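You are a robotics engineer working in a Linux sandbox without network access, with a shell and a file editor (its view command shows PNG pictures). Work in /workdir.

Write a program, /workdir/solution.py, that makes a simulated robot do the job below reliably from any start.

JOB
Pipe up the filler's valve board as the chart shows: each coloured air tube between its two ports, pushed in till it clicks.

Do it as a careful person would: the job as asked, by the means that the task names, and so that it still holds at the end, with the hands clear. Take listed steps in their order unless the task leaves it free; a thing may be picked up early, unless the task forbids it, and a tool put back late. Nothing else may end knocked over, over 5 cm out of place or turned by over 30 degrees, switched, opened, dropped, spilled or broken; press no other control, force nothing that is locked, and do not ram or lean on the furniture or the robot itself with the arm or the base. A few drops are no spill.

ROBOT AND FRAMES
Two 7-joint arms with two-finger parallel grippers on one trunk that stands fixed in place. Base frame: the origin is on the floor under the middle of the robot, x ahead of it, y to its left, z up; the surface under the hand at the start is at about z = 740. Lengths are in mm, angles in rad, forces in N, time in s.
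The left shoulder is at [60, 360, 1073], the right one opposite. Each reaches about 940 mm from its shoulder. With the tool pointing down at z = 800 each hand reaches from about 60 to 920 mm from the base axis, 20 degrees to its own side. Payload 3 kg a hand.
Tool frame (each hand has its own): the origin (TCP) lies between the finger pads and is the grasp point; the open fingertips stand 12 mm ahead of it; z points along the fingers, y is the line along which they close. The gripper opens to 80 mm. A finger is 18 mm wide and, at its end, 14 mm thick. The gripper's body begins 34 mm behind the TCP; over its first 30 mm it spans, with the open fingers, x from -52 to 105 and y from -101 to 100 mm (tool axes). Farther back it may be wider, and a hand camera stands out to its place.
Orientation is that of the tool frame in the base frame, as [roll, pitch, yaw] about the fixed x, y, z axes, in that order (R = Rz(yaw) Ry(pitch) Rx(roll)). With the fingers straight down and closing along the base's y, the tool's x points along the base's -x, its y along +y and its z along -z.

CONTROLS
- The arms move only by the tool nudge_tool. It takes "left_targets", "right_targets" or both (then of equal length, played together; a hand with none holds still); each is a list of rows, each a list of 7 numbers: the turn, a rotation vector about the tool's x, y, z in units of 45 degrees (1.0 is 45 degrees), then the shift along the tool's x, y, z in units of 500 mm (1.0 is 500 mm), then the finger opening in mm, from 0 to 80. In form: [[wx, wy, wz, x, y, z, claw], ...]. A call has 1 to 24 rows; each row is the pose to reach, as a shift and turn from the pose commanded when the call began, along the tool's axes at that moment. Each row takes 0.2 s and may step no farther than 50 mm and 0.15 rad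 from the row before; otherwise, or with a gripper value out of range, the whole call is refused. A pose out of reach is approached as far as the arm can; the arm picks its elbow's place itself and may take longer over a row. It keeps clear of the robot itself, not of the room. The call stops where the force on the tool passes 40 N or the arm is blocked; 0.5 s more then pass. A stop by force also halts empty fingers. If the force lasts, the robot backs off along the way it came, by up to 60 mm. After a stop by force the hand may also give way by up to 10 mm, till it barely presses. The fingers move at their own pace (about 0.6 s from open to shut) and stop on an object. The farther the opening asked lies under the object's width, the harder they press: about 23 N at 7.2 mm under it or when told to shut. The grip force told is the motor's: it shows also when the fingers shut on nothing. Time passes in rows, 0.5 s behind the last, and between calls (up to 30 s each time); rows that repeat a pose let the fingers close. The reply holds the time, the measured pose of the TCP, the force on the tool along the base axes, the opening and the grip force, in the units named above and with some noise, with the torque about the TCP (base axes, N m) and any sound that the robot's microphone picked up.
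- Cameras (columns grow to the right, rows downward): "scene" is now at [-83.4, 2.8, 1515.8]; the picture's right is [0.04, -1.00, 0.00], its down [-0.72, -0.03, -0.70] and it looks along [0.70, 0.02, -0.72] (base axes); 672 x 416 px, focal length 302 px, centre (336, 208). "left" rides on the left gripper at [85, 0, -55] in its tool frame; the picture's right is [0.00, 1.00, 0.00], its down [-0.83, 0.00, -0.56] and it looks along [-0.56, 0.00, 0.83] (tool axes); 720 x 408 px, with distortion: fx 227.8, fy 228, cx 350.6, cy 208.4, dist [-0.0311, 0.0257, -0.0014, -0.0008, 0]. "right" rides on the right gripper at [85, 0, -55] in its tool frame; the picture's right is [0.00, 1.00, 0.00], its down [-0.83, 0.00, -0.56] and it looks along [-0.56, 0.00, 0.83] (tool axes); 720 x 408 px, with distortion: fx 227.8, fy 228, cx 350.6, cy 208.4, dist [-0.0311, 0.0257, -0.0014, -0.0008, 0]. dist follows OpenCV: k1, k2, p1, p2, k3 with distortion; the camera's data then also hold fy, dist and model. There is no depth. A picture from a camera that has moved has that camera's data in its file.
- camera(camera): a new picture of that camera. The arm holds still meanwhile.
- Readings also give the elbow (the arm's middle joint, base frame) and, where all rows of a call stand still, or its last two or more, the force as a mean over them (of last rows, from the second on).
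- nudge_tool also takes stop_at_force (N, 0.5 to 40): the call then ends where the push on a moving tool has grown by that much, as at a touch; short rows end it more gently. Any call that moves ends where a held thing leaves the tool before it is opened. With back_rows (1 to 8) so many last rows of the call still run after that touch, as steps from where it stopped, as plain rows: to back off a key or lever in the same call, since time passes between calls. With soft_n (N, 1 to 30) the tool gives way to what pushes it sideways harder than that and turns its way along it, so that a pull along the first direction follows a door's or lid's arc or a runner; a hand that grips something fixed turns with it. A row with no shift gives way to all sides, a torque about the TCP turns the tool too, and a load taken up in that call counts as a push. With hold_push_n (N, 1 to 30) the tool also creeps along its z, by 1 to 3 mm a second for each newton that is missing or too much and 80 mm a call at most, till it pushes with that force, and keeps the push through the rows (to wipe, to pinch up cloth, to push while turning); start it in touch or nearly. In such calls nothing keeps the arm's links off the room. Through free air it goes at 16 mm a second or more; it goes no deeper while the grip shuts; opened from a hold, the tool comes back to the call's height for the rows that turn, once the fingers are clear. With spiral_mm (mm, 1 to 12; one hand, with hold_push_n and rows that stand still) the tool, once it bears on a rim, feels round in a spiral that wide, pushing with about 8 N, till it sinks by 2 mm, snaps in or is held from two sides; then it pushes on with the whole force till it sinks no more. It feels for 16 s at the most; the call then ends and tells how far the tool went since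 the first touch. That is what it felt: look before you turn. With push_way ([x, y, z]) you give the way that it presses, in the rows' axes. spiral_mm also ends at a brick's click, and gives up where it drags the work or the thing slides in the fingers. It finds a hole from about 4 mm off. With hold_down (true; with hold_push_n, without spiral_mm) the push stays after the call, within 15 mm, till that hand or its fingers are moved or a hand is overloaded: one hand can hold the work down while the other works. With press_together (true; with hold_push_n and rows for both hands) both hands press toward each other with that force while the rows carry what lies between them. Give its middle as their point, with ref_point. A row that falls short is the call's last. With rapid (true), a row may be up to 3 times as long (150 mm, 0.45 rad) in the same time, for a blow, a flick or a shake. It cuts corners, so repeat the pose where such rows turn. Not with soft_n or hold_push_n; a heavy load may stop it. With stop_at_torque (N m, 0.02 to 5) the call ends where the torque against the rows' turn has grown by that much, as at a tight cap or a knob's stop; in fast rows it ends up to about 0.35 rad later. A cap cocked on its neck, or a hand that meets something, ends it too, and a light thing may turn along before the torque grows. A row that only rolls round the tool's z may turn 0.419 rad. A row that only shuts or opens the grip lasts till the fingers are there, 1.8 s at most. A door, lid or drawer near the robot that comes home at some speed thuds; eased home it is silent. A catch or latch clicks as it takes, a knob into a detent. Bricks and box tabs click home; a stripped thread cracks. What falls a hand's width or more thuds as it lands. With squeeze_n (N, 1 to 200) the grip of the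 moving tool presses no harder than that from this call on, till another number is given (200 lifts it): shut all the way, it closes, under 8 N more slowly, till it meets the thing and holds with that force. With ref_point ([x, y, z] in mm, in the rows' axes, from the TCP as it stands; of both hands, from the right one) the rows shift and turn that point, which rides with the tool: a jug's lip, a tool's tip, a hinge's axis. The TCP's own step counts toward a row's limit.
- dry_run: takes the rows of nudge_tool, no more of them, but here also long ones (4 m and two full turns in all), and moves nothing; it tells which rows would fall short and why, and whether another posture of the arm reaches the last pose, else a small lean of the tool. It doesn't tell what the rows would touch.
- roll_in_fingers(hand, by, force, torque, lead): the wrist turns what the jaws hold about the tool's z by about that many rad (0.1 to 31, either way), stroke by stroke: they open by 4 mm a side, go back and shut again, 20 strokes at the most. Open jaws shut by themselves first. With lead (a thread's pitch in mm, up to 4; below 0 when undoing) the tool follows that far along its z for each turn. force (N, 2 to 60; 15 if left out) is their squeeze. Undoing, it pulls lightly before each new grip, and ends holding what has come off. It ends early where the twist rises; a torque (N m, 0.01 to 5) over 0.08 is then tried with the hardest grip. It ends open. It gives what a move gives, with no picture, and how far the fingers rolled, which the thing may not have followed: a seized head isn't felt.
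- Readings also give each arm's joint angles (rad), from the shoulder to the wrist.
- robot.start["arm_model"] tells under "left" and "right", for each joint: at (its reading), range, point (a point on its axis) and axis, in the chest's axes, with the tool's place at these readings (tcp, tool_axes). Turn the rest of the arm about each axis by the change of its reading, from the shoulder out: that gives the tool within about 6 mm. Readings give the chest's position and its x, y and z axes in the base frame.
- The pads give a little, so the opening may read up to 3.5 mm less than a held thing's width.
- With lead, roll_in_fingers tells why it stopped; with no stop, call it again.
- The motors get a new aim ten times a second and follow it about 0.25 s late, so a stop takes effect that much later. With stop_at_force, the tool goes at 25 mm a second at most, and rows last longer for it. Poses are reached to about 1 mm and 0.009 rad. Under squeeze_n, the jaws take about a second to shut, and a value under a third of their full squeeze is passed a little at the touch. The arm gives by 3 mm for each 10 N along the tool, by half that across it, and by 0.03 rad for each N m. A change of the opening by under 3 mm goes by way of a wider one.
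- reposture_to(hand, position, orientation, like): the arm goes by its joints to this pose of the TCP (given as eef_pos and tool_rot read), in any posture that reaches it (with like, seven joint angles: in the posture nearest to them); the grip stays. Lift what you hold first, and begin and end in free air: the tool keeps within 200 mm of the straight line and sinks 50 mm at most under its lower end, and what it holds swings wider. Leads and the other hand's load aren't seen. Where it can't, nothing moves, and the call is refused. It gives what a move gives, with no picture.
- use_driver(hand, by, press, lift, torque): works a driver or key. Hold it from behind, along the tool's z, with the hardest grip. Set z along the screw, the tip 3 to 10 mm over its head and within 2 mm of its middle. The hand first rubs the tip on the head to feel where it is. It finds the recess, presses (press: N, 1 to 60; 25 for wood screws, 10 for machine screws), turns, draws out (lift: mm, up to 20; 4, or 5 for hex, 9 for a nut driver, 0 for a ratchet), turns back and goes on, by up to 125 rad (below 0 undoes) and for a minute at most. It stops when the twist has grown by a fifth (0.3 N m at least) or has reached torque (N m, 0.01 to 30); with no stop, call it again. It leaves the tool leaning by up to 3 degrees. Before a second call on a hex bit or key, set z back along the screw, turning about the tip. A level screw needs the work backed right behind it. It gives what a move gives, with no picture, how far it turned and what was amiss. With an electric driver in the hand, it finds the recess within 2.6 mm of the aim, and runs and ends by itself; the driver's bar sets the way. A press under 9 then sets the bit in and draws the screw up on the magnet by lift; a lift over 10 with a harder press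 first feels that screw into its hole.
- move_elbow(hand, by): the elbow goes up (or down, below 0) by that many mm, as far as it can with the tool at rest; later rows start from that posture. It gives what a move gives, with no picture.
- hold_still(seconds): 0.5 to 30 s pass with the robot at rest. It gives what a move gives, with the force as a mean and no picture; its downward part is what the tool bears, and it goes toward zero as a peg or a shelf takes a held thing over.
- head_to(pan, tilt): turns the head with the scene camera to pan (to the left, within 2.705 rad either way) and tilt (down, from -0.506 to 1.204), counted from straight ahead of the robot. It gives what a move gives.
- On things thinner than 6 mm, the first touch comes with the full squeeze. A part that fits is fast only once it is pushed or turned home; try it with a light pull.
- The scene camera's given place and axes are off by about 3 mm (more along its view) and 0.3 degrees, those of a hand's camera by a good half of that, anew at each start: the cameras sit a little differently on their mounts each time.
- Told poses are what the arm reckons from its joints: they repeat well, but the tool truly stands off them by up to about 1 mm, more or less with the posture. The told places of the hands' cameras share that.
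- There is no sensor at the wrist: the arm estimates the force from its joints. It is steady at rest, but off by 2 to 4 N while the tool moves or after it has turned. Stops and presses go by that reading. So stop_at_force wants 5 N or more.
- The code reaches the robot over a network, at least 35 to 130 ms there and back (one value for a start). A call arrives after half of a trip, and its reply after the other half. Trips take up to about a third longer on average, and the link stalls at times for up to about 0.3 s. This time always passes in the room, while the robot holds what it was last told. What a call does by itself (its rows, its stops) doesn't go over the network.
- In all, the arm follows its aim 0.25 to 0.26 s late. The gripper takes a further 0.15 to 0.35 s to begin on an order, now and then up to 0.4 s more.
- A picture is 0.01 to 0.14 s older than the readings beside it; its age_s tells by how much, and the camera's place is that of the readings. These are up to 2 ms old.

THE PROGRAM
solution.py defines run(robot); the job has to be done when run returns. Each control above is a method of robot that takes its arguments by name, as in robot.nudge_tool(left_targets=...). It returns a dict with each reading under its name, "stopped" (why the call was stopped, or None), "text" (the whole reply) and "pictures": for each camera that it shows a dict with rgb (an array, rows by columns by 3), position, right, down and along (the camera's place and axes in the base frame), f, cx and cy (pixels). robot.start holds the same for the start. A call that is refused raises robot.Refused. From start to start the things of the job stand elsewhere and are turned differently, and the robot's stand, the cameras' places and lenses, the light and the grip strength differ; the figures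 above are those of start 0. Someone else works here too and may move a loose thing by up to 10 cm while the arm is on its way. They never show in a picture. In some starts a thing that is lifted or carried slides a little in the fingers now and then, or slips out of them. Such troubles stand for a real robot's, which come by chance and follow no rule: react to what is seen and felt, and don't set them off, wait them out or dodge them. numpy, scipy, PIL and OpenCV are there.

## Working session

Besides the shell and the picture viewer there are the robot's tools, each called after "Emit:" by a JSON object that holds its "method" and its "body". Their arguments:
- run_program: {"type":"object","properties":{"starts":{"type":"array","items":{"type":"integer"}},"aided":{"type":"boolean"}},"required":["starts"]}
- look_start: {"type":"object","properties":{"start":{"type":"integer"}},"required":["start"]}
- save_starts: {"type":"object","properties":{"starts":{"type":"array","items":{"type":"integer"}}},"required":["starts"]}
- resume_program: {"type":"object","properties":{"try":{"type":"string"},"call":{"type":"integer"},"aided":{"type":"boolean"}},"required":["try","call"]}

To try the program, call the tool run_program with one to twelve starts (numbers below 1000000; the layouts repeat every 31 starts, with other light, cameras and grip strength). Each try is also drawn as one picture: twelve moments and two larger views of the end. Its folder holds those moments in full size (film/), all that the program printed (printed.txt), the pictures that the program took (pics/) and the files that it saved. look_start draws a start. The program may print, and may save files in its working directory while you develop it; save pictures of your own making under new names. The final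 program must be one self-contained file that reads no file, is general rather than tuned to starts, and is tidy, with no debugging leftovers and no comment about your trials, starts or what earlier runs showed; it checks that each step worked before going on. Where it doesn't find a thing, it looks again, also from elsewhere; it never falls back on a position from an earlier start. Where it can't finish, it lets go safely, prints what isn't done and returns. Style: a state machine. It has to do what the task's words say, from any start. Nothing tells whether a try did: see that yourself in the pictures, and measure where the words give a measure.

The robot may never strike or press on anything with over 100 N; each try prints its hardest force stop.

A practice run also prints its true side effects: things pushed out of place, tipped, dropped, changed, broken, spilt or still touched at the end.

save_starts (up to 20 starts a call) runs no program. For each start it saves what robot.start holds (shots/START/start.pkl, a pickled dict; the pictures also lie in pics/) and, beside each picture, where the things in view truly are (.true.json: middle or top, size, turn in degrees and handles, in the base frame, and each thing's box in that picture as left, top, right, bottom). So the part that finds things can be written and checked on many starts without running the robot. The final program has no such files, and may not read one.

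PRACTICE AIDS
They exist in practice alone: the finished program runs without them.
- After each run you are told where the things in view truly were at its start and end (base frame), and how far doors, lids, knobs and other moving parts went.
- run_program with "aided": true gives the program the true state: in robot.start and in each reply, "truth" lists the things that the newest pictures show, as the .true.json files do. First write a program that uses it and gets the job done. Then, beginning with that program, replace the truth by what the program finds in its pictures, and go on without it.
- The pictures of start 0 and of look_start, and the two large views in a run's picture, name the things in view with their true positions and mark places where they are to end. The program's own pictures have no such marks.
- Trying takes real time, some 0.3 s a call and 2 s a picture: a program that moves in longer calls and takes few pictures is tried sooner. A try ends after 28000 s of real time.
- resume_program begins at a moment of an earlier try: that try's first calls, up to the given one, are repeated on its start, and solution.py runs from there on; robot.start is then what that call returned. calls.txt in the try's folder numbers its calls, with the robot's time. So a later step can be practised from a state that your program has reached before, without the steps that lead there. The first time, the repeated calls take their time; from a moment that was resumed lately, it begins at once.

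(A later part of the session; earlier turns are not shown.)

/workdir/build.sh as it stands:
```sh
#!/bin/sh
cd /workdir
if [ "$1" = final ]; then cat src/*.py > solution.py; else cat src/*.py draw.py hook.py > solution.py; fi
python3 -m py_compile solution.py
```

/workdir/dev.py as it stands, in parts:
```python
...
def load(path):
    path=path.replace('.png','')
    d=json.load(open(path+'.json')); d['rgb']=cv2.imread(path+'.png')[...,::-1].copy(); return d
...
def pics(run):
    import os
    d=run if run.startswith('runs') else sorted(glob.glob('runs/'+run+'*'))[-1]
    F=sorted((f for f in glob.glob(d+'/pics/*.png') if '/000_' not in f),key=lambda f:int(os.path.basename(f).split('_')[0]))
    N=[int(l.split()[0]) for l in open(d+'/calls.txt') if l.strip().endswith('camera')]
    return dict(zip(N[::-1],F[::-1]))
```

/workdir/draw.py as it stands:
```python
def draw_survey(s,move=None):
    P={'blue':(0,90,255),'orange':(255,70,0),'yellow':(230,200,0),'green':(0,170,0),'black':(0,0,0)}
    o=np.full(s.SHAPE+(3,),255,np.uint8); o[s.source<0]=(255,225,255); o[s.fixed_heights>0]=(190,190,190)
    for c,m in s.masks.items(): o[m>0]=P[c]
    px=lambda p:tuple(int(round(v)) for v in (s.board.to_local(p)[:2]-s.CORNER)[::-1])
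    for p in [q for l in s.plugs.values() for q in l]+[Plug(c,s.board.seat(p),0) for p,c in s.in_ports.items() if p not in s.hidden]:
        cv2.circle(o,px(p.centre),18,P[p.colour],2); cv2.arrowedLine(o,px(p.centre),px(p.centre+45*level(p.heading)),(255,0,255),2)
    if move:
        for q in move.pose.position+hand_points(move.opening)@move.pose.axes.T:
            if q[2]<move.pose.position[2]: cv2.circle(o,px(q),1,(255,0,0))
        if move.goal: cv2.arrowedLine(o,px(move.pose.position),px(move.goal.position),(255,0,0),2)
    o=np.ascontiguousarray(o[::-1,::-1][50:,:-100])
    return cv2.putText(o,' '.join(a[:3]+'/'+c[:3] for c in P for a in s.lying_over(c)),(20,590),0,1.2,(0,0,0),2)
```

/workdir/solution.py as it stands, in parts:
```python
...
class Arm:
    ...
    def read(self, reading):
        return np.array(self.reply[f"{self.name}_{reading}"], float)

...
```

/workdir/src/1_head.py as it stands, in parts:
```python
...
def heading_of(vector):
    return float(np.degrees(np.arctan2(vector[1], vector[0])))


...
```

Emit:
{"method": "run_program", "body": {"starts": [155,165,169], "aided": true}}

```text
start 155: the program ran to its end; ended at 302 s after 191 calls; force stops 0; side effects: none; picture: runs/019_start155/film.png
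truly, at the start (base frame, mm): blue air tube middle [469.0, -11.0, 743.0]; blue plug middle [482.0, 220.0, 747.0], turned 176.0 degrees; blue plug middle [457.0, -241.0, 747.0], turned -2.0 degrees; orange air tube middle [583.0, 18.0, 743.0]; orange plug middle [569.0, 248.0, 747.0], turned 4.0 degrees; orange plug middle [597.0, -212.0, 747.0], turned -175.0 degrees; yellow air tube middle [646.0, 96.0, 744.0]; yellow plug middle [678.0, 284.0, 747.0], turned 168.0 degrees; yellow plug middle [640.0, -93.0, 747.0], turned 6.0 degrees; green air tube middle [699.0, -44.0, 744.0]; green plug middle [685.0, 156.0, 747.0], turned 9.0 degrees; green plug middle [694.0, -244.0, 747.0], turned 177.0 degrees; black air tube middle [727.0, 121.0, 744.0]; black plug middle [735.0, 292.0, 748.0], turned 168.0 degrees; black plug middle [723.0, -50.0, 748.0], turned 153.0 degrees; cylinder middle [613.0, -340.0, 781.0], turned 90.0 degrees
truly, at the end (base frame, mm): blue air tube middle [537.0, 75.0, 744.0]; blue plug middle [623.0, 170.0, 750.0], turned -93.0 degrees; blue plug middle [680.0, 34.0, 748.0], turned -69.0 degrees; orange air tube middle [482.0, 114.0, 747.0]; orange plug middle [378.0, 310.0, 749.0], turned 2.0 degrees; orange plug middle [661.0, -17.0, 748.0], turned -106.0 degrees; yellow air tube middle [634.0, 92.0, 744.0]; yellow plug middle [669.0, 277.0, 748.0], turned -14.0 degrees; yellow plug middle [635.0, -98.0, 748.0], turned 180.0 degrees; green air tube middle [699.0, -43.0, 744.0]; green plug middle [691.0, 157.0, 748.0], turned 91.0 degrees; green plug middle [695.0, -244.0, 748.0], turned 56.0 degrees; black air tube middle [727.0, 121.0, 744.0]; black plug middle [735.0, 292.0, 748.0], turned 168.0 degrees; black plug middle [723.0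, -50.0, 748.0], turned 153.0 degrees; check valve middle [547.0, -460.0, 763.0], turned 90.0 degrees
blue 1 left 3 injected
blue 1 right 6 injected
no pick blue
orange 3 left 3 injected
orange 3 right 6 injected

start 165: the program ran to its end; ended at 366 s after 215 calls; force stops 0; side effects: none; picture: runs/019_start165/film.png
truly, at the start (base frame, mm): blue air tube middle [503.0, -83.0, 743.0]; blue plug middle [513.0, 147.0, 747.0], turned 177.0 degrees; blue plug middle [494.0, -314.0, 747.0], turned -2.0 degrees; orange air tube middle [557.0, -3.0, 743.0]; orange plug middle [565.0, 228.0, 747.0], turned -2.0 degrees; orange plug middle [547.0, -233.0, 747.0], turned 177.0 degrees; yellow air tube middle [724.0, -38.0, 744.0]; yellow plug middle [726.0, 153.0, 747.0], turned 0.0 degrees; yellow plug middle [721.0, -228.0, 747.0], turned 179.0 degrees; green air tube middle [640.0, -5.0, 744.0]; green plug middle [635.0, 196.0, 747.0], turned -179.0 degrees; green plug middle [647.0, -206.0, 747.0], turned 2.0 degrees; black air tube middle [697.0, 6.0, 744.0]; black plug middle [689.0, 177.0, 747.0], turned -178.0 degrees; black plug middle [707.0, -164.0, 747.0], turned 4.0 degrees; cylinder middle [613.0, -390.0, 781.0], turned 90.0 degrees
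truly, at the end (base frame, mm): blue air tube middle [411.0, 131.0, 744.0]; blue plug middle [210.0, 237.0, 734.0], turned -63.0 degrees; blue plug middle [630.0, 63.0, 748.0], turned 64.0 degrees; orange air tube middle [474.0, 35.0, 746.0]; orange plug middle [398.0, -152.0, 748.0], turned 4.0 degrees; orange plug middle [665.0, 105.0, 749.0], turned 56.0 degrees; yellow air tube middle [724.0, -38.0, 744.0]; yellow plug middle [727.0, 153.0, 748.0], turned 33.0 degrees; yellow plug middle [722.0, -228.0, 748.0], turned 158.0 degrees; green air tube middle [591.0, -14.0, 744.0]; green plug middle [564.0, 183.0, 748.0], turned 168.0 degrees; green plug middle [649.0, -205.0, 748.0], turned 32.0 degrees; black air tube middle [697.0, 6.0, 744.0]; black plug middle [688.0, 177.0, 748.0], turned 49.0 degrees; black plug middle [705.0, -165.0, 748.0], turned 170.0 degrees; check valve middle [547.0, -450.0, 763.0], turned 90.0 degrees
blue 1 left 3 injected
blue 1 right 6 injected
blue 1 left 1 injected
orange 3 right 3 injected
orange A left 6 injected

start 169: the program ran to its end; ended at 414 s after 246 calls; force stops 0; side effects: none; picture: runs/019_start169/film.png
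truly, at the start (base frame, mm): blue air tube middle [500.0, 8.0, 743.0]; blue plug middle [513.0, 239.0, 747.0], turned 176.0 degrees; blue plug middle [488.0, -222.0, 747.0], turned -3.0 degrees; orange air tube middle [539.0, 100.0, 743.0]; orange plug middle [514.0, 329.0, 747.0], turned 7.0 degrees; orange plug middle [563.0, -130.0, 747.0], turned -174.0 degrees; yellow air tube middle [625.0, 97.0, 744.0]; yellow plug middle [633.0, 287.0, 747.0], turned -2.0 degrees; yellow plug middle [615.0, -94.0, 747.0], turned 177.0 degrees; green air tube middle [644.0, -69.0, 744.0]; green plug middle [637.0, 132.0, 747.0], turned -178.0 degrees; green plug middle [653.0, -269.0, 747.0], turned 3.0 degrees; black air tube middle [717.0, 52.0, 744.0]; black plug middle [715.0, 222.0, 747.0], turned -179.0 degrees; black plug middle [721.0, -119.0, 747.0], turned 2.0 degrees; cylinder middle [613.0, -340.0, 781.0], turned 90.0 degrees
truly, at the end (base frame, mm): blue air tube middle [476.0, 256.0, 746.0]; blue plug middle [293.0, 397.0, 748.0], turned -140.0 degrees; blue plug middle [660.0, 119.0, 750.0], turned -38.0 degrees; orange air tube middle [528.0, 86.0, 745.0]; orange plug middle [622.0, 186.0, 752.0], turned -96.0 degrees; orange plug middle [664.0, 4.0, 748.0], turned -82.0 degrees; yellow air tube middle [623.0, 97.0, 744.0]; yellow plug middle [633.0, 287.0, 748.0], turned 1.0 degrees; yellow plug middle [616.0, -94.0, 748.0], turned 171.0 degrees; green air tube middle [636.0, -65.0, 744.0]; green plug middle [629.0, 136.0, 748.0], turned -1.0 degrees; green plug middle [648.0, -265.0, 748.0], turned -176.0 degrees; black air tube middle [717.0, 52.0, 744.0]; black plug middle [715.0, 222.0, 747.0], turned -179.0 degrees; black plug middle [721.0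, -119.0, 747.0], turned 2.0 degrees; check valve middle [547.0, -460.0, 763.0], turned 90.0 degrees
blue 1 left 3 injected
blue 1 left 6 injected
blue 1 left 1 injected
orange 3 left 3 injected
orange 3 right 6 injected
```

```bash
cd /workdir && python3 - <<'E'
import glob,cv2,numpy as np
rows=[]
for d in sorted(glob.glob('runs/019*')):
    ims=[cv2.resize(cv2.imread(f),(230,160),interpolation=cv2.INTER_AREA) for f in sorted(glob.glob(d+'/s0*.png'))][:6]
    ims+=[ims[0]*0]*(6-len(ims)); rows.append(np.hstack(ims))
cv2.imwrite('v/a.png',np.vstack(rows))
E
```

```text
(no output)
```

View /workdir/v/a.png

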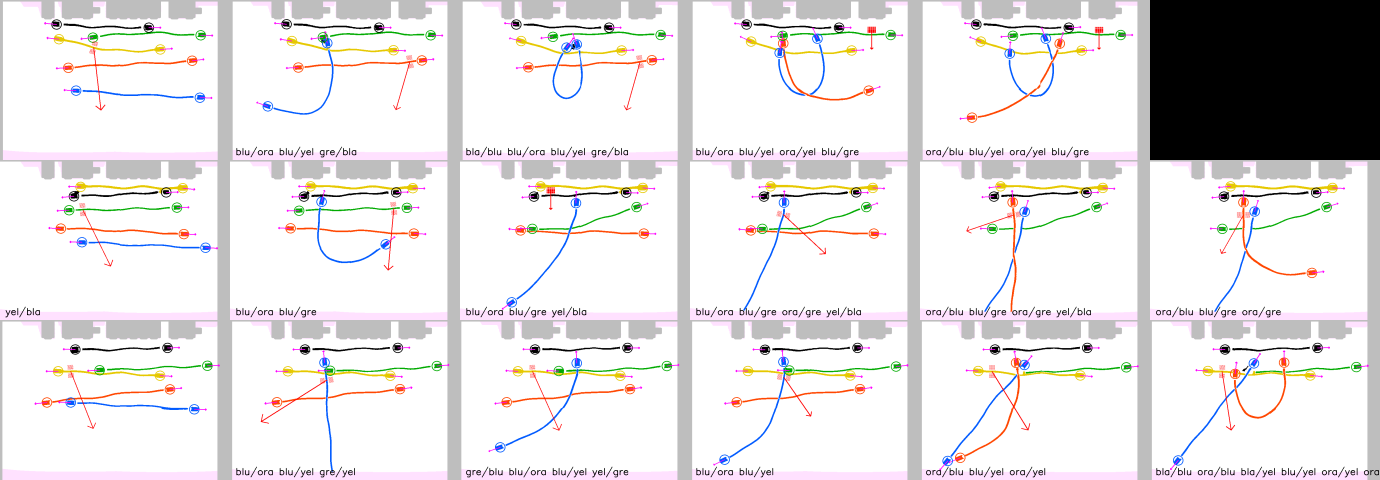

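```bash
cd /workdir && ./build.sh final && wc -l solution.py && grep -n -i 'truth\|open(\|pickle\|imwrite\|debug\|trial run\|_log' solution.py; grep -n '#' solution.py; python3 - <<'E'
import ast,re,collections
s=open('solution.py').read(); t=ast.parse(s)
names=[n.name for n in ast.walk(t) if isinstance(n,(ast.FunctionDef,ast.ClassDef))]
names+=[a.asname or a.name for n in ast.walk(t) if isinstance(n,(ast.Import,ast.ImportFrom)) for a in n.names]
names+=[n.id for n in ast.walk(t) if isinstance(n,ast.Name) and n.id.isupper()]
names+=[n.attr for n in ast.walk(t) if isinstance(n,ast.Attribute) and isinstance(n.ctx,ast.Store)]
print('unused',[n for n in set(names) if len(re.findall(r'\b'+n+r'\b',s))<2])
for f in ast.walk(t):
    if isinstance(f,ast.FunctionDef):
        st={n.id for n in ast.walk(f) if isinstance(n,ast.Name) and isinstance(n.ctx,ast.Store)}|{a.arg for a in f.args.args}
        ld={n.id for n in ast.walk(f) if isinstance(n,ast.Name) and isinstance(n.ctx,ast.Load)}
        if st-ld-{'_'}: print(f.name,st-ld-{'_'})
print(len(re.findall(r'\n\n\n\n',s)), len(re.findall(r'[^\n]\n\n?(?:def|class) ',re.sub(r'\n@\w+','',s))), repr(s[-60:]))
E
md5sum solution.py
```

```text
1448 solution.py
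25:# A plug is a brass ferrule, a coloured sleeve and a steel stem; its place is the sleeve's middle.
33:# Hue and saturation of the colours, the most vivid first, in a picture divided by the table's colour.
38:# The board's build, in its own axes: x into the ports, y to the left, z up from the table.
unused []
0 0 'lugs clicked home.")\n\n\ndef run(robot):\n    Job(robot).run()\n'
340003823b324e87eda74d0a1f93ff69  solution.py
```

Emit:
{"method": "run_program", "body": {"starts": [189,191,195,201,207,211,214]}}

```text
start 189: the program ran to its end; ended at 913 s after 562 calls; force stops 0; side effects: none; picture: runs/020_start189/film.png
truly, at the start (base frame, mm): blue air tube middle [592.0, 37.0, 743.0]; blue plug middle [642.0, 261.0, 747.0], turned -14.0 degrees; blue plug middle [573.0, -192.0, 747.0], turned -177.0 degrees; orange air tube middle [536.0, -53.0, 743.0]; orange plug middle [565.0, 176.0, 747.0], turned -6.0 degrees; orange plug middle [508.0, -282.0, 747.0], turned 176.0 degrees; yellow air tube middle [638.0, 144.0, 744.0]; yellow plug middle [668.0, 332.0, 747.0], turned -9.0 degrees; yellow plug middle [606.0, -44.0, 747.0], turned 170.0 degrees; green air tube middle [735.0, -122.0, 744.0]; green plug middle [721.0, 78.0, 747.0], turned -177.0 degrees; green plug middle [753.0, -322.0, 747.0], turned 6.0 degrees; black air tube middle [710.0, 76.0, 744.0]; black plug middle [702.0, 246.0, 747.0], turned -178.0 degrees; black plug middle [719.0, -95.0, 747.0], turned 4.0 degrees; cylinder middle [613.0, -390.0, 781.0], turned 90.0 degrees
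truly, at the end (base frame, mm): blue air tube middle [639.0, 151.0, 758.0]; blue plug middle [745.0, 31.0, 778.0], turned -87.0 degrees; blue plug middle [744.0, 275.0, 778.0], turned -179.0 degrees; orange air tube middle [638.0, 77.0, 759.0]; orange plug middle [744.0, 200.0, 778.0], turned -84.0 degrees; orange plug middle [745.0, -45.0, 778.0], turned -93.0 degrees; yellow air tube middle [648.0, 59.0, 764.0]; yellow plug middle [744.0, 130.0, 778.0], turned -89.0 degrees; yellow plug middle [745.0, -7.0, 778.0], turned -88.0 degrees; green air tube middle [647.0, -166.0, 759.0]; green plug middle [744.0, -83.0, 778.0], turned 89.0 degrees; green plug middle [745.0, -253.0, 778.0], turned 90.0 degrees; black air tube middle [655.0, -156.0, 761.0]; black plug middle [744.0, -120.0, 778.0], turned 88.0 degrees; black plug middle [744.0, -197.0, 778.0], turned 90.0 degrees; check valve middle [547.0, -450.0, 763.0], turned 90.0 degrees
All ten plugs clicked home.

start 191: the program ran to its end; ended at 1071 s after 654 calls; force stops 0; side effects: none; picture: runs/020_start191/film.png
truly, at the start (base frame, mm): blue air tube middle [483.0, -33.0, 743.0]; blue plug middle [457.0, 197.0, 747.0], turned -174.0 degrees; blue plug middle [510.0, -262.0, 747.0], turned 7.0 degrees; orange air tube middle [687.0, 100.0, 744.0]; orange plug middle [636.0, 325.0, 747.0], turned 13.0 degrees; orange plug middle [735.0, -126.0, 748.0], turned -157.0 degrees; yellow air tube middle [723.0, -42.0, 744.0]; yellow plug middle [730.0, 148.0, 747.0], turned 2.0 degrees; yellow plug middle [716.0, -233.0, 747.0], turned 174.0 degrees; green air tube middle [650.0, -100.0, 744.0]; green plug middle [639.0, 100.0, 747.0], turned -177.0 degrees; green plug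 middle [664.0, -300.0, 747.0], turned 4.0 degrees; black air tube middle [686.0, 56.0, 745.0]; black plug middle [716.0, 224.0, 747.0], turned 171.0 degrees; black plug middle [670.0, -113.0, 747.0], turned -3.0 degrees; cylinder middle [613.0, -390.0, 781.0], turned 90.0 degrees
truly, at the end (base frame, mm): blue air tube middle [637.0, 153.0, 760.0]; blue plug middle [745.0, 31.0, 777.0], turned 89.0 degrees; blue plug middle [745.0, 275.0, 778.0], turned 90.0 degrees; orange air tube middle [637.0, 76.0, 759.0]; orange plug middle [745.0, 200.0, 778.0], turned -90.0 degrees; orange plug middle [744.0, -45.0, 777.0], turned -89.0 degrees; yellow air tube middle [648.0, 62.0, 760.0]; yellow plug middle [744.0, 130.0, 778.0], turned 89.0 degrees; yellow plug middle [744.0, -7.0, 777.0], turned 91.0 degrees; green air tube middle [645.0, -167.0, 761.0]; green plug middle [745.0, -83.0, 778.0], turned -90.0 degrees; green plug middle [744.0, -253.0, 778.0], turned -90.0 degrees; black air tube middle [654.0, -157.0, 761.0]; black plug middle [745.0, -197.0, 777.0], turned 57.0 degrees; black plug middle [744.0, -121.0, 778.0], turned -114.0 degrees; check valve middle [547.0, -450.0, 763.0], turned 90.0 degrees
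shift: something is under the hand
All ten plugs clicked home.

start 195: the program ran to its end; ended at 839 s after 508 calls; force stops 0; side effects: none; picture: runs/020_start195/film.png
truly, at the start (base frame, mm): blue air tube middle [494.0, 3.0, 743.0]; blue plug middle [526.0, 232.0, 747.0], turned 172.0 degrees; blue plug middle [464.0, -225.0, 747.0], turned -7.0 degrees; orange air tube middle [559.0, 53.0, 743.0]; orange plug middle [562.0, 284.0, 747.0], turned 0.0 degrees; orange plug middle [554.0, -177.0, 747.0], turned 178.0 degrees; yellow air tube middle [688.0, 120.0, 744.0]; yellow plug middle [645.0, 305.0, 747.0], turned 33.0 degrees; yellow plug middle [741.0, -63.0, 748.0], turned -58.0 degrees; green air tube middle [732.0, -139.0, 744.0]; green plug middle [734.0, 61.0, 747.0], turned -1.0 degrees; green plug middle [749.0, -339.0, 747.0], turned -171.0 degrees; black air tube middle [681.0, -44.0, 745.0]; black plug middle [697.0, 126.0, 748.0], turned 175.0 degrees; black plug middle [677.0, -215.0, 748.0], turned -1.0 degrees; cylinder middle [613.0, -390.0, 781.0], turned 90.0 degrees
truly, at the end (base frame, mm): blue air tube middle [638.0, 152.0, 759.0]; blue plug middle [744.0, 31.0, 778.0], turned -64.0 degrees; blue plug middle [745.0, 275.0, 778.0], turned -87.0 degrees; orange air tube middle [638.0, 77.0, 758.0]; orange plug middle [744.0, 200.0, 778.0], turned -81.0 degrees; orange plug middle [745.0, -45.0, 778.0], turned -98.0 degrees; yellow air tube middle [648.0, 64.0, 759.0]; yellow plug middle [744.0, 131.0, 778.0], turned -81.0 degrees; yellow plug middle [744.0, -7.0, 778.0], turned -97.0 degrees; green air tube middle [646.0, -164.0, 759.0]; green plug middle [745.0, -253.0, 778.0], turned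 88.0 degrees; green plug middle [745.0, -83.0, 778.0], turned 94.0 degrees; black air tube middle [656.0, -151.0, 761.0]; black plug middle [744.0, -197.0, 779.0], turned 101.0 degrees; black plug middle [744.0, -120.0, 778.0], turned 94.0 degrees; check valve middle [547.0, -450.0, 763.0], turned 90.0 degrees
All ten plugs clicked home.

start 201: the program ran to its end; ended at 945 s after 575 calls; force stops 0; side effects: none; picture: runs/020_start201/film.png
truly, at the start (base frame, mm): blue air tube middle [625.0, 11.0, 743.0]; blue plug middle [662.0, 239.0, 747.0], turned 170.0 degrees; blue plug middle [590.0, -217.0, 747.0], turned -8.0 degrees; orange air tube middle [565.0, -148.0, 743.0]; orange plug middle [596.0, 80.0, 747.0], turned -7.0 degrees; orange plug middle [531.0, -377.0, 747.0], turned 171.0 degrees; yellow air tube middle [740.0, -17.0, 744.0]; yellow plug middle [729.0, 174.0, 747.0], turned 4.0 degrees; yellow plug middle [749.0, -207.0, 747.0], turned -178.0 degrees; green air tube middle [680.0, -203.0, 744.0]; green plug middle [695.0, -3.0, 747.0], turned 175.0 degrees; green plug middle [666.0, -404.0, 747.0], turned -3.0 degrees; black air tube middle [775.0, -109.0, 744.0]; black plug middle [769.0, 62.0, 747.0], turned -178.0 degrees; black plug middle [784.0, -279.0, 747.0], turned 3.0 degrees; check valve middle [597.0, -490.0, 763.0], turned 90.0 degrees
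truly, at the end (base frame, mm): blue air tube middle [688.0, 53.0, 757.0]; blue plug middle [794.0, 175.0, 777.0], turned 88.0 degrees; blue plug middle [794.0, -68.0, 777.0], turned 93.0 degrees; orange air tube middle [687.0, -21.0, 759.0]; orange plug middle [794.0, 100.0, 778.0], turned -77.0 degrees; orange plug middle [794.0, -145.0, 778.0], turned -96.0 degrees; yellow air tube middle [698.0, -38.0, 759.0]; yellow plug middle [794.0, 30.0, 778.0], turned 87.0 degrees; yellow plug middle [794.0, -107.0, 778.0], turned 90.0 degrees; green air tube middle [695.0, -266.0, 761.0]; green plug middle [794.0, -182.0, 778.0], turned -91.0 degrees; green plug middle [794.0, -353.0, 778.0], turned -91.0 degrees; black air tube middle [703.0, -260.0, 769.0]; black plug middle [794.0, -297.0, 779.0], turned 91.0 degrees; black plug middle [794.0, -220.0, 778.0], turned 90.0 degrees; check valve middle [597.0, -490.0, 763.0], turned 90.0 degrees
All ten plugs clicked home.

start 207: the program ran to its end; ended at 756 s after 464 calls; force stops 0; side effects: none; picture: runs/020_start207/film.png
truly, at the start (base frame, mm): blue air tube middle [521.0, 101.0, 745.0]; blue plug middle [517.0, 332.0, 747.0], turned -179.0 degrees; blue plug middle [552.0, -126.0, 747.0], turned 15.0 degrees; orange air tube middle [523.0, -93.0, 743.0]; orange plug middle [560.0, 134.0, 747.0], turned -8.0 degrees; orange plug middle [482.0, -321.0, 747.0], turned 170.0 degrees; yellow air tube middle [692.0, 174.0, 744.0]; yellow plug middle [665.0, 363.0, 747.0], turned 36.0 degrees; yellow plug middle [720.0, -15.0, 748.0], turned -84.0 degrees; green air tube middle [704.0, -87.0, 744.0]; green plug middle [718.0, 114.0, 747.0], turned -3.0 degrees; green plug middle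 [691.0, -287.0, 747.0], turned 177.0 degrees; black air tube middle [683.0, 65.0, 746.0]; black plug middle [639.0, 230.0, 747.0], turned -168.0 degrees; black plug middle [735.0, -98.0, 748.0], turned 2.0 degrees; cylinder middle [613.0, -390.0, 781.0], turned 90.0 degrees
truly, at the end (base frame, mm): blue air tube middle [638.0, 151.0, 758.0]; blue plug middle [745.0, 31.0, 778.0], turned 84.0 degrees; blue plug middle [745.0, 275.0, 778.0], turned 90.0 degrees; orange air tube middle [638.0, 79.0, 760.0]; orange plug middle [744.0, 200.0, 778.0], turned 175.0 degrees; orange plug middle [745.0, -45.0, 777.0], turned -101.0 degrees; yellow air tube middle [649.0, 59.0, 760.0]; yellow plug middle [744.0, 130.0, 778.0], turned 91.0 degrees; yellow plug middle [744.0, -7.0, 778.0], turned 89.0 degrees; green air tube middle [646.0, -166.0, 759.0]; green plug middle [744.0, -253.0, 778.0], turned 88.0 degrees; green plug middle [744.0, -83.0, 778.0], turned 88.0 degrees; black air tube middle [655.0, -157.0, 759.0]; black plug middle [745.0, -121.0, 778.0], turned 84.0 degrees; black plug middle [744.0, -197.0, 777.0], turned 109.0 degrees; check valve middle [547.0, -450.0, 763.0], turned 90.0 degrees
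All ten plugs clicked home.

start 211: the program ran to its end; ended at 742 s after 443 calls; force stops 0; side effects: none; picture: runs/020_start211/film.png
truly, at the start (base frame, mm): blue air tube middle [483.0, -27.0, 743.0]; blue plug middle [485.0, 204.0, 747.0], turned 179.0 degrees; blue plug middle [483.0, -257.0, 747.0], turned 0.0 degrees; orange air tube middle [575.0, -69.0, 743.0]; orange plug middle [565.0, 161.0, 747.0], turned 3.0 degrees; orange plug middle [583.0, -300.0, 747.0], turned -178.0 degrees; yellow air tube middle [586.0, 72.0, 744.0]; yellow plug middle [572.0, 263.0, 747.0], turned 5.0 degrees; yellow plug middle [598.0, -118.0, 747.0], turned -177.0 degrees; green air tube middle [697.0, -109.0, 746.0]; green plug middle [766.0, 79.0, 747.0], turned -28.0 degrees; green plug middle [650.0, -304.0, 747.0], turned 171.0 degrees; black air tube middle [728.0, 72.0, 744.0]; black plug middle [735.0, 243.0, 747.0], turned 173.0 degrees; black plug middle [743.0, -97.0, 747.0], turned 10.0 degrees; check valve middle [547.0, -390.0, 763.0], turned 90.0 degrees
truly, at the end (base frame, mm): blue air tube middle [637.0, 152.0, 759.0]; blue plug middle [744.0, 31.0, 778.0], turned 65.0 degrees; blue plug middle [744.0, 275.0, 778.0], turned 92.0 degrees; orange air tube middle [638.0, 77.0, 757.0]; orange plug middle [745.0, 200.0, 778.0], turned 63.0 degrees; orange plug middle [744.0, -45.0, 778.0], turned -97.0 degrees; yellow air tube middle [648.0, 63.0, 760.0]; yellow plug middle [744.0, 130.0, 778.0], turned -71.0 degrees; yellow plug middle [745.0, -7.0, 778.0], turned -97.0 degrees; green air tube middle [646.0, -167.0, 759.0]; green plug middle [744.0, -253.0, 778.0], turned -89.0 degrees; green plug middle [744.0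, -83.0, 777.0], turned -92.0 degrees; black air tube middle [655.0, -155.0, 759.0]; black plug middle [744.0, -121.0, 778.0], turned -59.0 degrees; black plug middle [744.0, -197.0, 777.0], turned -131.0 degrees; check valve middle [547.0, -450.0, 763.0], turned 90.0 degrees
All ten plugs clicked home.

start 214: the program ran to its end; ended at 769 s after 468 calls; force stops 0; side effects: none; picture: runs/020_start214/film.png
truly, at the start (base frame, mm): blue air tube middle [473.0, -13.0, 743.0]; blue plug middle [487.0, 217.0, 747.0], turned 176.0 degrees; blue plug middle [461.0, -244.0, 747.0], turned -3.0 degrees; orange air tube middle [543.0, 69.0, 743.0]; orange plug middle [583.0, 296.0, 747.0], turned -10.0 degrees; orange plug middle [500.0, -157.0, 747.0], turned 169.0 degrees; yellow air tube middle [617.0, 109.0, 744.0]; yellow plug middle [638.0, 298.0, 747.0], turned -6.0 degrees; yellow plug middle [594.0, -81.0, 747.0], turned 173.0 degrees; green air tube middle [659.0, -66.0, 744.0]; green plug middle [636.0, 133.0, 747.0], turned -174.0 degrees; green plug middle [684.0, -265.0, 747.0], turned 8.0 degrees; black air tube middle [726.0, 51.0, 744.0]; black plug middle [734.0, 221.0, 747.0], turned 177.0 degrees; black plug middle [720.0, -120.0, 747.0], turned -2.0 degrees; cylinder middle [613.0, -390.0, 781.0], turned 90.0 degrees
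truly, at the end (base frame, mm): blue air tube middle [638.0, 151.0, 760.0]; blue plug middle [745.0, 31.0, 778.0], turned 76.0 degrees; blue plug middle [744.0, 275.0, 778.0], turned 93.0 degrees; orange air tube middle [638.0, 75.0, 757.0]; orange plug middle [744.0, 200.0, 777.0], turned -79.0 degrees; orange plug middle [745.0, -45.0, 778.0], turned -159.0 degrees; yellow air tube middle [647.0, 63.0, 762.0]; yellow plug middle [744.0, 130.0, 778.0], turned -90.0 degrees; yellow plug middle [745.0, -7.0, 778.0], turned -90.0 degrees; green air tube middle [645.0, -167.0, 759.0]; green plug middle [745.0, -253.0, 778.0], turned 87.0 degrees; green plug middle [744.0, -83.0, 778.0], turned 94.0 degrees; black air tube middle [655.0, -157.0, 763.0]; black plug middle [745.0, -121.0, 778.0], turned 24.0 degrees; black plug middle [745.0, -197.0, 778.0], turned -57.0 degrees; check valve middle [547.0, -450.0, 763.0], turned 90.0 degrees
All ten plugs clicked home.
```

Emit:
{"method": "run_program", "body": {"starts": [187,193,206,208,210,216,744031]}}

```text
start 187: the program ran to its end; ended at 785 s after 485 calls; force stops 0; side effects: none; picture: runs/021_start187/film.png
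truly, at the start (base frame, mm): blue air tube middle [527.0, 143.0, 743.0]; blue plug middle [588.0, 365.0, 747.0], turned 164.0 degrees; blue plug middle [470.0, -81.0, 747.0], turned -14.0 degrees; orange air tube middle [553.0, 13.0, 743.0]; orange plug middle [617.0, 233.0, 747.0], turned -25.0 degrees; orange plug middle [526.0, -215.0, 747.0], turned 175.0 degrees; yellow air tube middle [655.0, -82.0, 745.0]; yellow plug middle [714.0, 100.0, 748.0], turned -29.0 degrees; yellow plug middle [585.0, -259.0, 747.0], turned 158.0 degrees; green air tube middle [631.0, -7.0, 744.0]; green plug middle [624.0, 193.0, 747.0], turned -179.0 degrees; green plug middle [648.0, -207.0, 748.0], turned -5.0 degrees; black air tube middle [695.0, 40.0, 744.0]; black plug middle [722.0, 208.0, 747.0], turned 171.0 degrees; black plug middle [669.0, -129.0, 747.0], turned -9.0 degrees; cylinder middle [613.0, -390.0, 781.0], turned 90.0 degrees
truly, at the end (base frame, mm): blue air tube middle [638.0, 151.0, 760.0]; blue plug middle [745.0, 275.0, 778.0], turned 90.0 degrees; blue plug middle [744.0, 31.0, 777.0], turned 92.0 degrees; orange air tube middle [637.0, 76.0, 761.0]; orange plug middle [744.0, 200.0, 777.0], turned -91.0 degrees; orange plug middle [745.0, -45.0, 778.0], turned -90.0 degrees; yellow air tube middle [647.0, 65.0, 759.0]; yellow plug middle [744.0, 130.0, 777.0], turned -88.0 degrees; yellow plug middle [744.0, -7.0, 777.0], turned -91.0 degrees; green air tube middle [646.0, -168.0, 762.0]; green plug middle [744.0, -253.0, 778.0], turned -90.0 degrees; green plug middle [745.0, -83.0, 778.0], turned -90.0 degrees; black air tube middle [653.0, -157.0, 767.0]; black plug middle [744.0, -197.0, 779.0], turned 130.0 degrees; black plug middle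 [744.0, -121.0, 778.0], turned -166.0 degrees; check valve middle [547.0, -450.0, 763.0], turned 90.0 degrees
All ten plugs clicked home.

start 193: the program ran to its end; ended at 867 s after 541 calls; force stops 0; side effects: none; picture: runs/021_start193/film.png
truly, at the start (base frame, mm): blue air tube middle [482.0, -17.0, 743.0]; blue plug middle [486.0, 214.0, 747.0], turned 179.0 degrees; blue plug middle [481.0, -248.0, 747.0], turned 0.0 degrees; orange air tube middle [636.0, -90.0, 743.0]; orange plug middle [575.0, 132.0, 747.0], turned 18.0 degrees; orange plug middle [675.0, -317.0, 747.0], turned -171.0 degrees; yellow air tube middle [625.0, 128.0, 745.0]; yellow plug middle [649.0, 316.0, 747.0], turned 175.0 degrees; yellow plug middle [563.0, -50.0, 748.0], turned -44.0 degrees; green air tube middle [672.0, 53.0, 744.0]; green plug middle [715.0, 249.0, 747.0], turned 168.0 degrees; green plug middle [628.0, -143.0, 748.0], turned -25.0 degrees; black air tube middle [682.0, -13.0, 745.0]; black plug middle [645.0, 152.0, 748.0], turned 16.0 degrees; black plug middle [689.0, -183.0, 747.0], turned -180.0 degrees; cylinder middle [613.0, -390.0, 781.0], turned 90.0 degrees
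truly, at the end (base frame, mm): blue air tube middle [638.0, 153.0, 757.0]; blue plug middle [744.0, 31.0, 778.0], turned 31.0 degrees; blue plug middle [745.0, 275.0, 778.0], turned 95.0 degrees; orange air tube middle [638.0, 79.0, 759.0]; orange plug middle [744.0, 200.0, 778.0], turned -57.0 degrees; orange plug middle [745.0, -44.0, 778.0], turned -94.0 degrees; yellow air tube middle [648.0, 63.0, 761.0]; yellow plug middle [745.0, 130.0, 778.0], turned -91.0 degrees; yellow plug middle [745.0, -7.0, 778.0], turned -100.0 degrees; green air tube middle [647.0, -165.0, 762.0]; green plug middle [745.0, -253.0, 779.0], turned 131.0 degrees; green plug middle [744.0, -83.0, 778.0], turned 94.0 degrees; black air tube middle [655.0, -156.0, 766.0]; black plug middle [744.0, -197.0, 779.0], turned 91.0 degrees; black plug middle [745.0, -120.0, 778.0], turned 89.0 degrees; check valve middle [547.0, -450.0, 763.0], turned 90.0 degrees
All ten plugs clicked home.

start 206: the program ran to its end; ended at 746 s after 462 calls; force stops 0; side effects: none; picture: runs/021_start206/film.png
truly, at the start (base frame, mm): blue air tube middle [549.0, -78.0, 743.0]; blue plug middle [544.0, 153.0, 747.0], turned -179.0 degrees; blue plug middle [557.0, -308.0, 747.0], turned 2.0 degrees; orange air tube middle [567.0, 3.0, 745.0]; orange plug middle [572.0, 233.0, 748.0], turned -176.0 degrees; orange plug middle [517.0, -219.0, 748.0], turned -24.0 degrees; yellow air tube middle [612.0, 97.0, 744.0]; yellow plug middle [612.0, 288.0, 747.0], turned 0.0 degrees; yellow plug middle [620.0, -94.0, 747.0], turned -176.0 degrees; green air tube middle [630.0, -96.0, 744.0]; green plug middle [658.0, 103.0, 747.0], turned 171.0 degrees; green plug middle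 [604.0, -295.0, 747.0], turned -7.0 degrees; black air tube middle [728.0, -105.0, 744.0]; black plug middle [727.0, 66.0, 747.0], turned 180.0 degrees; black plug middle [730.0, -275.0, 747.0], turned 1.0 degrees; check valve middle [547.0, -390.0, 763.0], turned 90.0 degrees
truly, at the end (base frame, mm): blue air tube middle [638.0, 152.0, 759.0]; blue plug middle [745.0, 31.0, 778.0], turned 107.0 degrees; blue plug middle [744.0, 275.0, 778.0], turned 98.0 degrees; orange air tube middle [638.0, 77.0, 757.0]; orange plug middle [745.0, 200.0, 777.0], turned 70.0 degrees; orange plug middle [745.0, -45.0, 778.0], turned 98.0 degrees; yellow air tube middle [648.0, 64.0, 760.0]; yellow plug middle [745.0, 130.0, 778.0], turned -93.0 degrees; yellow plug middle [745.0, -7.0, 778.0], turned -95.0 degrees; green air tube middle [646.0, -166.0, 760.0]; green plug middle [745.0, -253.0, 778.0], turned 163.0 degrees; green plug middle [744.0, -83.0, 778.0], turned 135.0 degrees; black air tube middle [656.0, -154.0, 761.0]; black plug middle [745.0, -197.0, 778.0], turned -89.0 degrees; black plug middle [744.0, -121.0, 778.0], turned -104.0 degrees; check valve middle [547.0, -450.0, 763.0], turned 90.0 degrees
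All ten plugs clicked home.

start 208: the program ran to its end; ended at 953 s after 586 calls; force stops 0; side effects: none; picture: runs/021_start208/film.png
truly, at the start (base frame, mm): blue air tube middle [508.0, -84.0, 743.0]; blue plug middle [498.0, 147.0, 747.0], turned -178.0 degrees; blue plug middle [520.0, -314.0, 747.0], turned 3.0 degrees; orange air tube middle [586.0, -24.0, 743.0]; orange plug middle [616.0, 205.0, 747.0], turned -7.0 degrees; orange plug middle [557.0, -253.0, 747.0], turned 172.0 degrees; yellow air tube middle [681.0, -179.0, 745.0]; yellow plug middle [608.0, -4.0, 747.0], turned -150.0 degrees; yellow plug middle [728.0, -363.0, 747.0], turned 9.0 degrees; green air tube middle [671.0, -108.0, 744.0]; green plug middle [644.0, 86.0, 747.0], turned -160.0 degrees; green plug middle [633.0, -301.0, 747.0], turned -22.0 degrees; black air tube middle [690.0, -18.0, 744.0]; black plug middle [671.0, 152.0, 747.0], turned -174.0 degrees; black plug middle [711.0, -187.0, 747.0], turned 7.0 degrees; check valve middle [547.0, -490.0, 763.0], turned 90.0 degrees
truly, at the end (base frame, mm): blue air tube middle [639.0, 52.0, 757.0]; blue plug middle [745.0, 175.0, 778.0], turned 58.0 degrees; blue plug middle [745.0, -69.0, 778.0], turned -81.0 degrees; orange air tube middle [638.0, -20.0, 758.0]; orange plug middle [744.0, 100.0, 777.0], turned -65.0 degrees; orange plug middle [745.0, -144.0, 778.0], turned -96.0 degrees; yellow air tube middle [648.0, -43.0, 765.0]; yellow plug middle [745.0, 30.0, 778.0], turned -111.0 degrees; yellow plug middle [745.0, -107.0, 777.0], turned -72.0 degrees; green air tube middle [646.0, -265.0, 757.0]; green plug middle [745.0, -353.0, 778.0], turned -86.0 degrees; green plug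 middle [744.0, -183.0, 777.0], turned -98.0 degrees; black air tube middle [655.0, -255.0, 762.0]; black plug middle [745.0, -297.0, 778.0], turned 91.0 degrees; black plug middle [745.0, -221.0, 777.0], turned 94.0 degrees; check valve middle [547.0, -490.0, 763.0], turned 90.0 degrees
All ten plugs clicked home.

start 210: the program ran to its end; ended at 797 s after 487 calls; force stops 0; side effects: none; picture: runs/021_start210/film.png
truly, at the start (base frame, mm): blue air tube middle [473.0, -26.0, 743.0]; blue plug middle [495.0, 204.0, 747.0], turned 174.0 degrees; blue plug middle [452.0, -256.0, 747.0], turned -5.0 degrees; orange air tube middle [569.0, -86.0, 743.0]; orange plug middle [565.0, 145.0, 747.0], turned 2.0 degrees; orange plug middle [572.0, -317.0, 747.0], turned -180.0 degrees; yellow air tube middle [677.0, 111.0, 744.0]; yellow plug middle [663.0, 300.0, 747.0], turned -169.0 degrees; yellow plug middle [655.0, -77.0, 747.0], turned -13.0 degrees; green air tube middle [634.0, 34.0, 744.0]; green plug middle [624.0, 234.0, 747.0], turned -177.0 degrees; green plug middle [646.0, -166.0, 747.0], turned 5.0 degrees; black air tube middle [732.0, -54.0, 744.0]; black plug middle [723.0, 117.0, 747.0], turned -176.0 degrees; black plug middle [737.0, -224.0, 747.0], turned 2.0 degrees; cylinder middle [613.0, -390.0, 781.0], turned 90.0 degrees
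truly, at the end (base frame, mm): blue air tube middle [639.0, 153.0, 757.0]; blue plug middle [744.0, 275.0, 778.0], turned -88.0 degrees; blue plug middle [745.0, 31.0, 778.0], turned 101.0 degrees; orange air tube middle [638.0, 78.0, 759.0]; orange plug middle [745.0, 200.0, 778.0], turned -77.0 degrees; orange plug middle [744.0, -45.0, 778.0], turned -93.0 degrees; yellow air tube middle [648.0, 63.0, 760.0]; yellow plug middle [744.0, 130.0, 778.0], turned -81.0 degrees; yellow plug middle [745.0, -7.0, 777.0], turned -101.0 degrees; green air tube middle [647.0, -166.0, 758.0]; green plug middle [745.0, -83.0, 777.0], turned 85.0 degrees; green plug middle [744.0, -253.0, 778.0], turned 91.0 degrees; black air tube middle [656.0, -153.0, 761.0]; black plug middle [745.0, -120.0, 778.0], turned 69.0 degrees; black plug middle [744.0, -197.0, 778.0], turned 120.0 degrees; check valve middle [547.0, -450.0, 763.0], turned 90.0 degrees
All ten plugs clicked home.

start 216: the program ran to its end; ended at 1329 s after 766 calls; force stops 1, the hardest at 40 N; side effects: none; picture: runs/021_start216/film.png
truly, at the start (base frame, mm): blue air tube middle [525.0, 26.0, 745.0]; blue plug middle [532.0, 255.0, 747.0], turned 178.0 degrees; blue plug middle [565.0, -197.0, 747.0], turned 23.0 degrees; orange air tube middle [523.0, -130.0, 743.0]; orange plug middle [549.0, 99.0, 747.0], turned -4.0 degrees; orange plug middle [490.0, -359.0, 747.0], turned 174.0 degrees; yellow air tube middle [677.0, 51.0, 746.0]; yellow plug middle [623.0, 233.0, 747.0], turned -166.0 degrees; yellow plug middle [746.0, -127.0, 749.0], turned 10.0 degrees; green air tube middle [731.0, -166.0, 745.0]; green plug middle [752.0, 33.0, 748.0], turned 173.0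 degrees; green plug middle [738.0, -366.0, 747.0], turned 7.0 degrees; black air tube middle [719.0, -40.0, 744.0]; black plug middle [698.0, 129.0, 747.0], turned -178.0 degrees; black plug middle [757.0, -206.0, 747.0], turned 15.0 degrees; cylinder middle [613.0, -440.0, 781.0], turned 90.0 degrees
truly, at the end (base frame, mm): blue air tube middle [640.0, 105.0, 757.0]; blue plug middle [745.0, 225.0, 777.0], turned 55.0 degrees; blue plug middle [744.0, -19.0, 778.0], turned 143.0 degrees; orange air tube middle [638.0, 28.0, 761.0]; orange plug middle [745.0, 150.0, 778.0], turned -90.0 degrees; orange plug middle [745.0, -95.0, 778.0], turned -90.0 degrees; yellow air tube middle [650.0, 4.0, 759.0]; yellow plug middle [744.0, 80.0, 778.0], turned 89.0 degrees; yellow plug middle [743.0, -58.0, 777.0], turned 93.0 degrees; green air tube middle [646.0, -217.0, 759.0]; green plug middle [744.0, -303.0, 778.0], turned 83.0 degrees; green plug middle [745.0, -133.0, 778.0], turned 122.0 degrees; black air tube middle [654.0, -210.0, 766.0]; black plug middle [745.0, -171.0, 777.0], turned 91.0 degrees; black plug middle [745.0, -247.0, 778.0], turned 90.0 degrees; check valve middle [547.0, -440.0, 763.0], turned 90.0 degrees
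insert: the blue plug did not go into port 1
All ten plugs clicked home.

start 744031: the program ran to its end; ended at 832 s after 519 calls; force stops 0; side effects: none; picture: runs/021_start744031/film.png
truly, at the start (base frame, mm): blue air tube middle [469.0, -11.0, 743.0]; blue plug middle [482.0, 220.0, 747.0], turned 176.0 degrees; blue plug middle [457.0, -241.0, 747.0], turned -2.0 degrees; orange air tube middle [583.0, 18.0, 743.0]; orange plug middle [569.0, 248.0, 747.0], turned 4.0 degrees; orange plug middle [597.0, -212.0, 747.0], turned -175.0 degrees; yellow air tube middle [646.0, 96.0, 744.0]; yellow plug middle [678.0, 284.0, 747.0], turned 168.0 degrees; yellow plug middle [640.0, -93.0, 747.0], turned 6.0 degrees; green air tube middle [699.0, -44.0, 744.0]; green plug middle [685.0, 156.0, 747.0], turned 9.0 degrees; green plug middle [694.0, -244.0, 747.0], turned 177.0 degrees; black air tube middle [727.0, 121.0, 744.0]; black plug middle [735.0, 292.0, 748.0], turned 168.0 degrees; black plug middle [723.0, -50.0, 748.0], turned 153.0 degrees; cylinder middle [613.0, -340.0, 781.0], turned 90.0 degrees
truly, at the end (base frame, mm): blue air tube middle [638.0, 201.0, 759.0]; blue plug middle [745.0, 81.0, 778.0], turned 20.0 degrees; blue plug middle [744.0, 325.0, 778.0], turned 102.0 degrees; orange air tube middle [639.0, 126.0, 757.0]; orange plug middle [745.0, 5.0, 778.0], turned 55.0 degrees; orange plug middle [744.0, 250.0, 778.0], turned 90.0 degrees; yellow air tube middle [649.0, 111.0, 762.0]; yellow plug middle [744.0, 180.0, 778.0], turned 91.0 degrees; yellow plug middle [744.0, 43.0, 778.0], turned 91.0 degrees; green air tube middle [647.0, -120.0, 759.0]; green plug middle [745.0, -33.0, 778.0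], turned 90.0 degrees; green plug middle [744.0, -203.0, 778.0], turned 91.0 degrees; black air tube middle [654.0, -109.0, 767.0]; black plug middle [745.0, -71.0, 778.0], turned 23.0 degrees; black plug middle [745.0, -147.0, 779.0], turned 53.0 degrees; check valve middle [547.0, -460.0, 763.0], turned 90.0 degrees
All ten plugs clicked home.
```

```bash
cd /workdir; ls runs/021_start216; cat runs/021_start216/printed.txt; grep -v ' s \(nudge_tool\|camera\|reposture_to\)$' runs/021_start216/calls.txt | head; cat > t16.py <<'E'
from lib import *
d=sys.argv[1]; P=pics(d); T={int(l.split()[0]):float(l.split()[1]) for l in open(d+'/calls.txt') if l[0].isdigit()}
M=np.array([[0,1,0],[-.8273,0,-.5617],[-.5617,0,.8273]]); out=[]
for k in sorted(P):
    if k<44: continue
    p=load(P[k]); A=np.array([p['right'],p['down'],p['along']]).T@M; t=p['position']-A@[85,0,-55]
    if t[2]<900: out.append('%d@%.0fs %s %s h%.0f'%(k,T[k],P[k].split('_')[-1][0],t.round().astype(int).tolist(),heading_of(A[:,0])))
print(' | '.join(out)); print('long',[(k,round(T[k]-T[k-1])) for k in T if k-1 in T and T[k]-T[k-1]>6])
E
python3 t16.py runs/021_start216
```

```text
calls.txt
film
film.png
pics
printed.txt
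solution.py
insert: the blue plug did not go into port 1
All ten plugs clicked home.
138@233s l [386, 113, 826] h110 | 153@260s l [691, 81, 827] h-0 | 200@341s r [390, 184, 826] h159 | 211@359s r [690, -56, 827] h-0 | 285@482s l [587, 231, 827] h61 | 300@509s l [690, 227, 827] h0 | 444@754s r [394, -282, 826] h-106 | 460@782s r [690, -94, 827] h-0 | 483@819s r [470, -96, 826] h-109 | 494@835s r [690, -18, 827] h0 | 529@934s r [437, -74, 826] h-123 | 540@950s r [690, -18, 826] h-0 | 564@988s l [339, -276, 827] h-146 | 576@1009s l [691, 152, 827] h-0 | 623@1091s r [368, 80, 826] h-137 | 638@1120s r [690, -170, 827] h-0 | 661@1157s r [419, -249, 826] h-159 | 672@1173s r [690, -248, 827] h0 | 695@1212s r [381, -187, 826] h-90 | 711@1239s r [691, -132, 827] h-0 | 734@1276s r [371, -252, 826] h-155 | 745@1292s r [690, -303, 826] h-0
long [(181, 6), (497, 18), (502, 18), (507, 10)]
```

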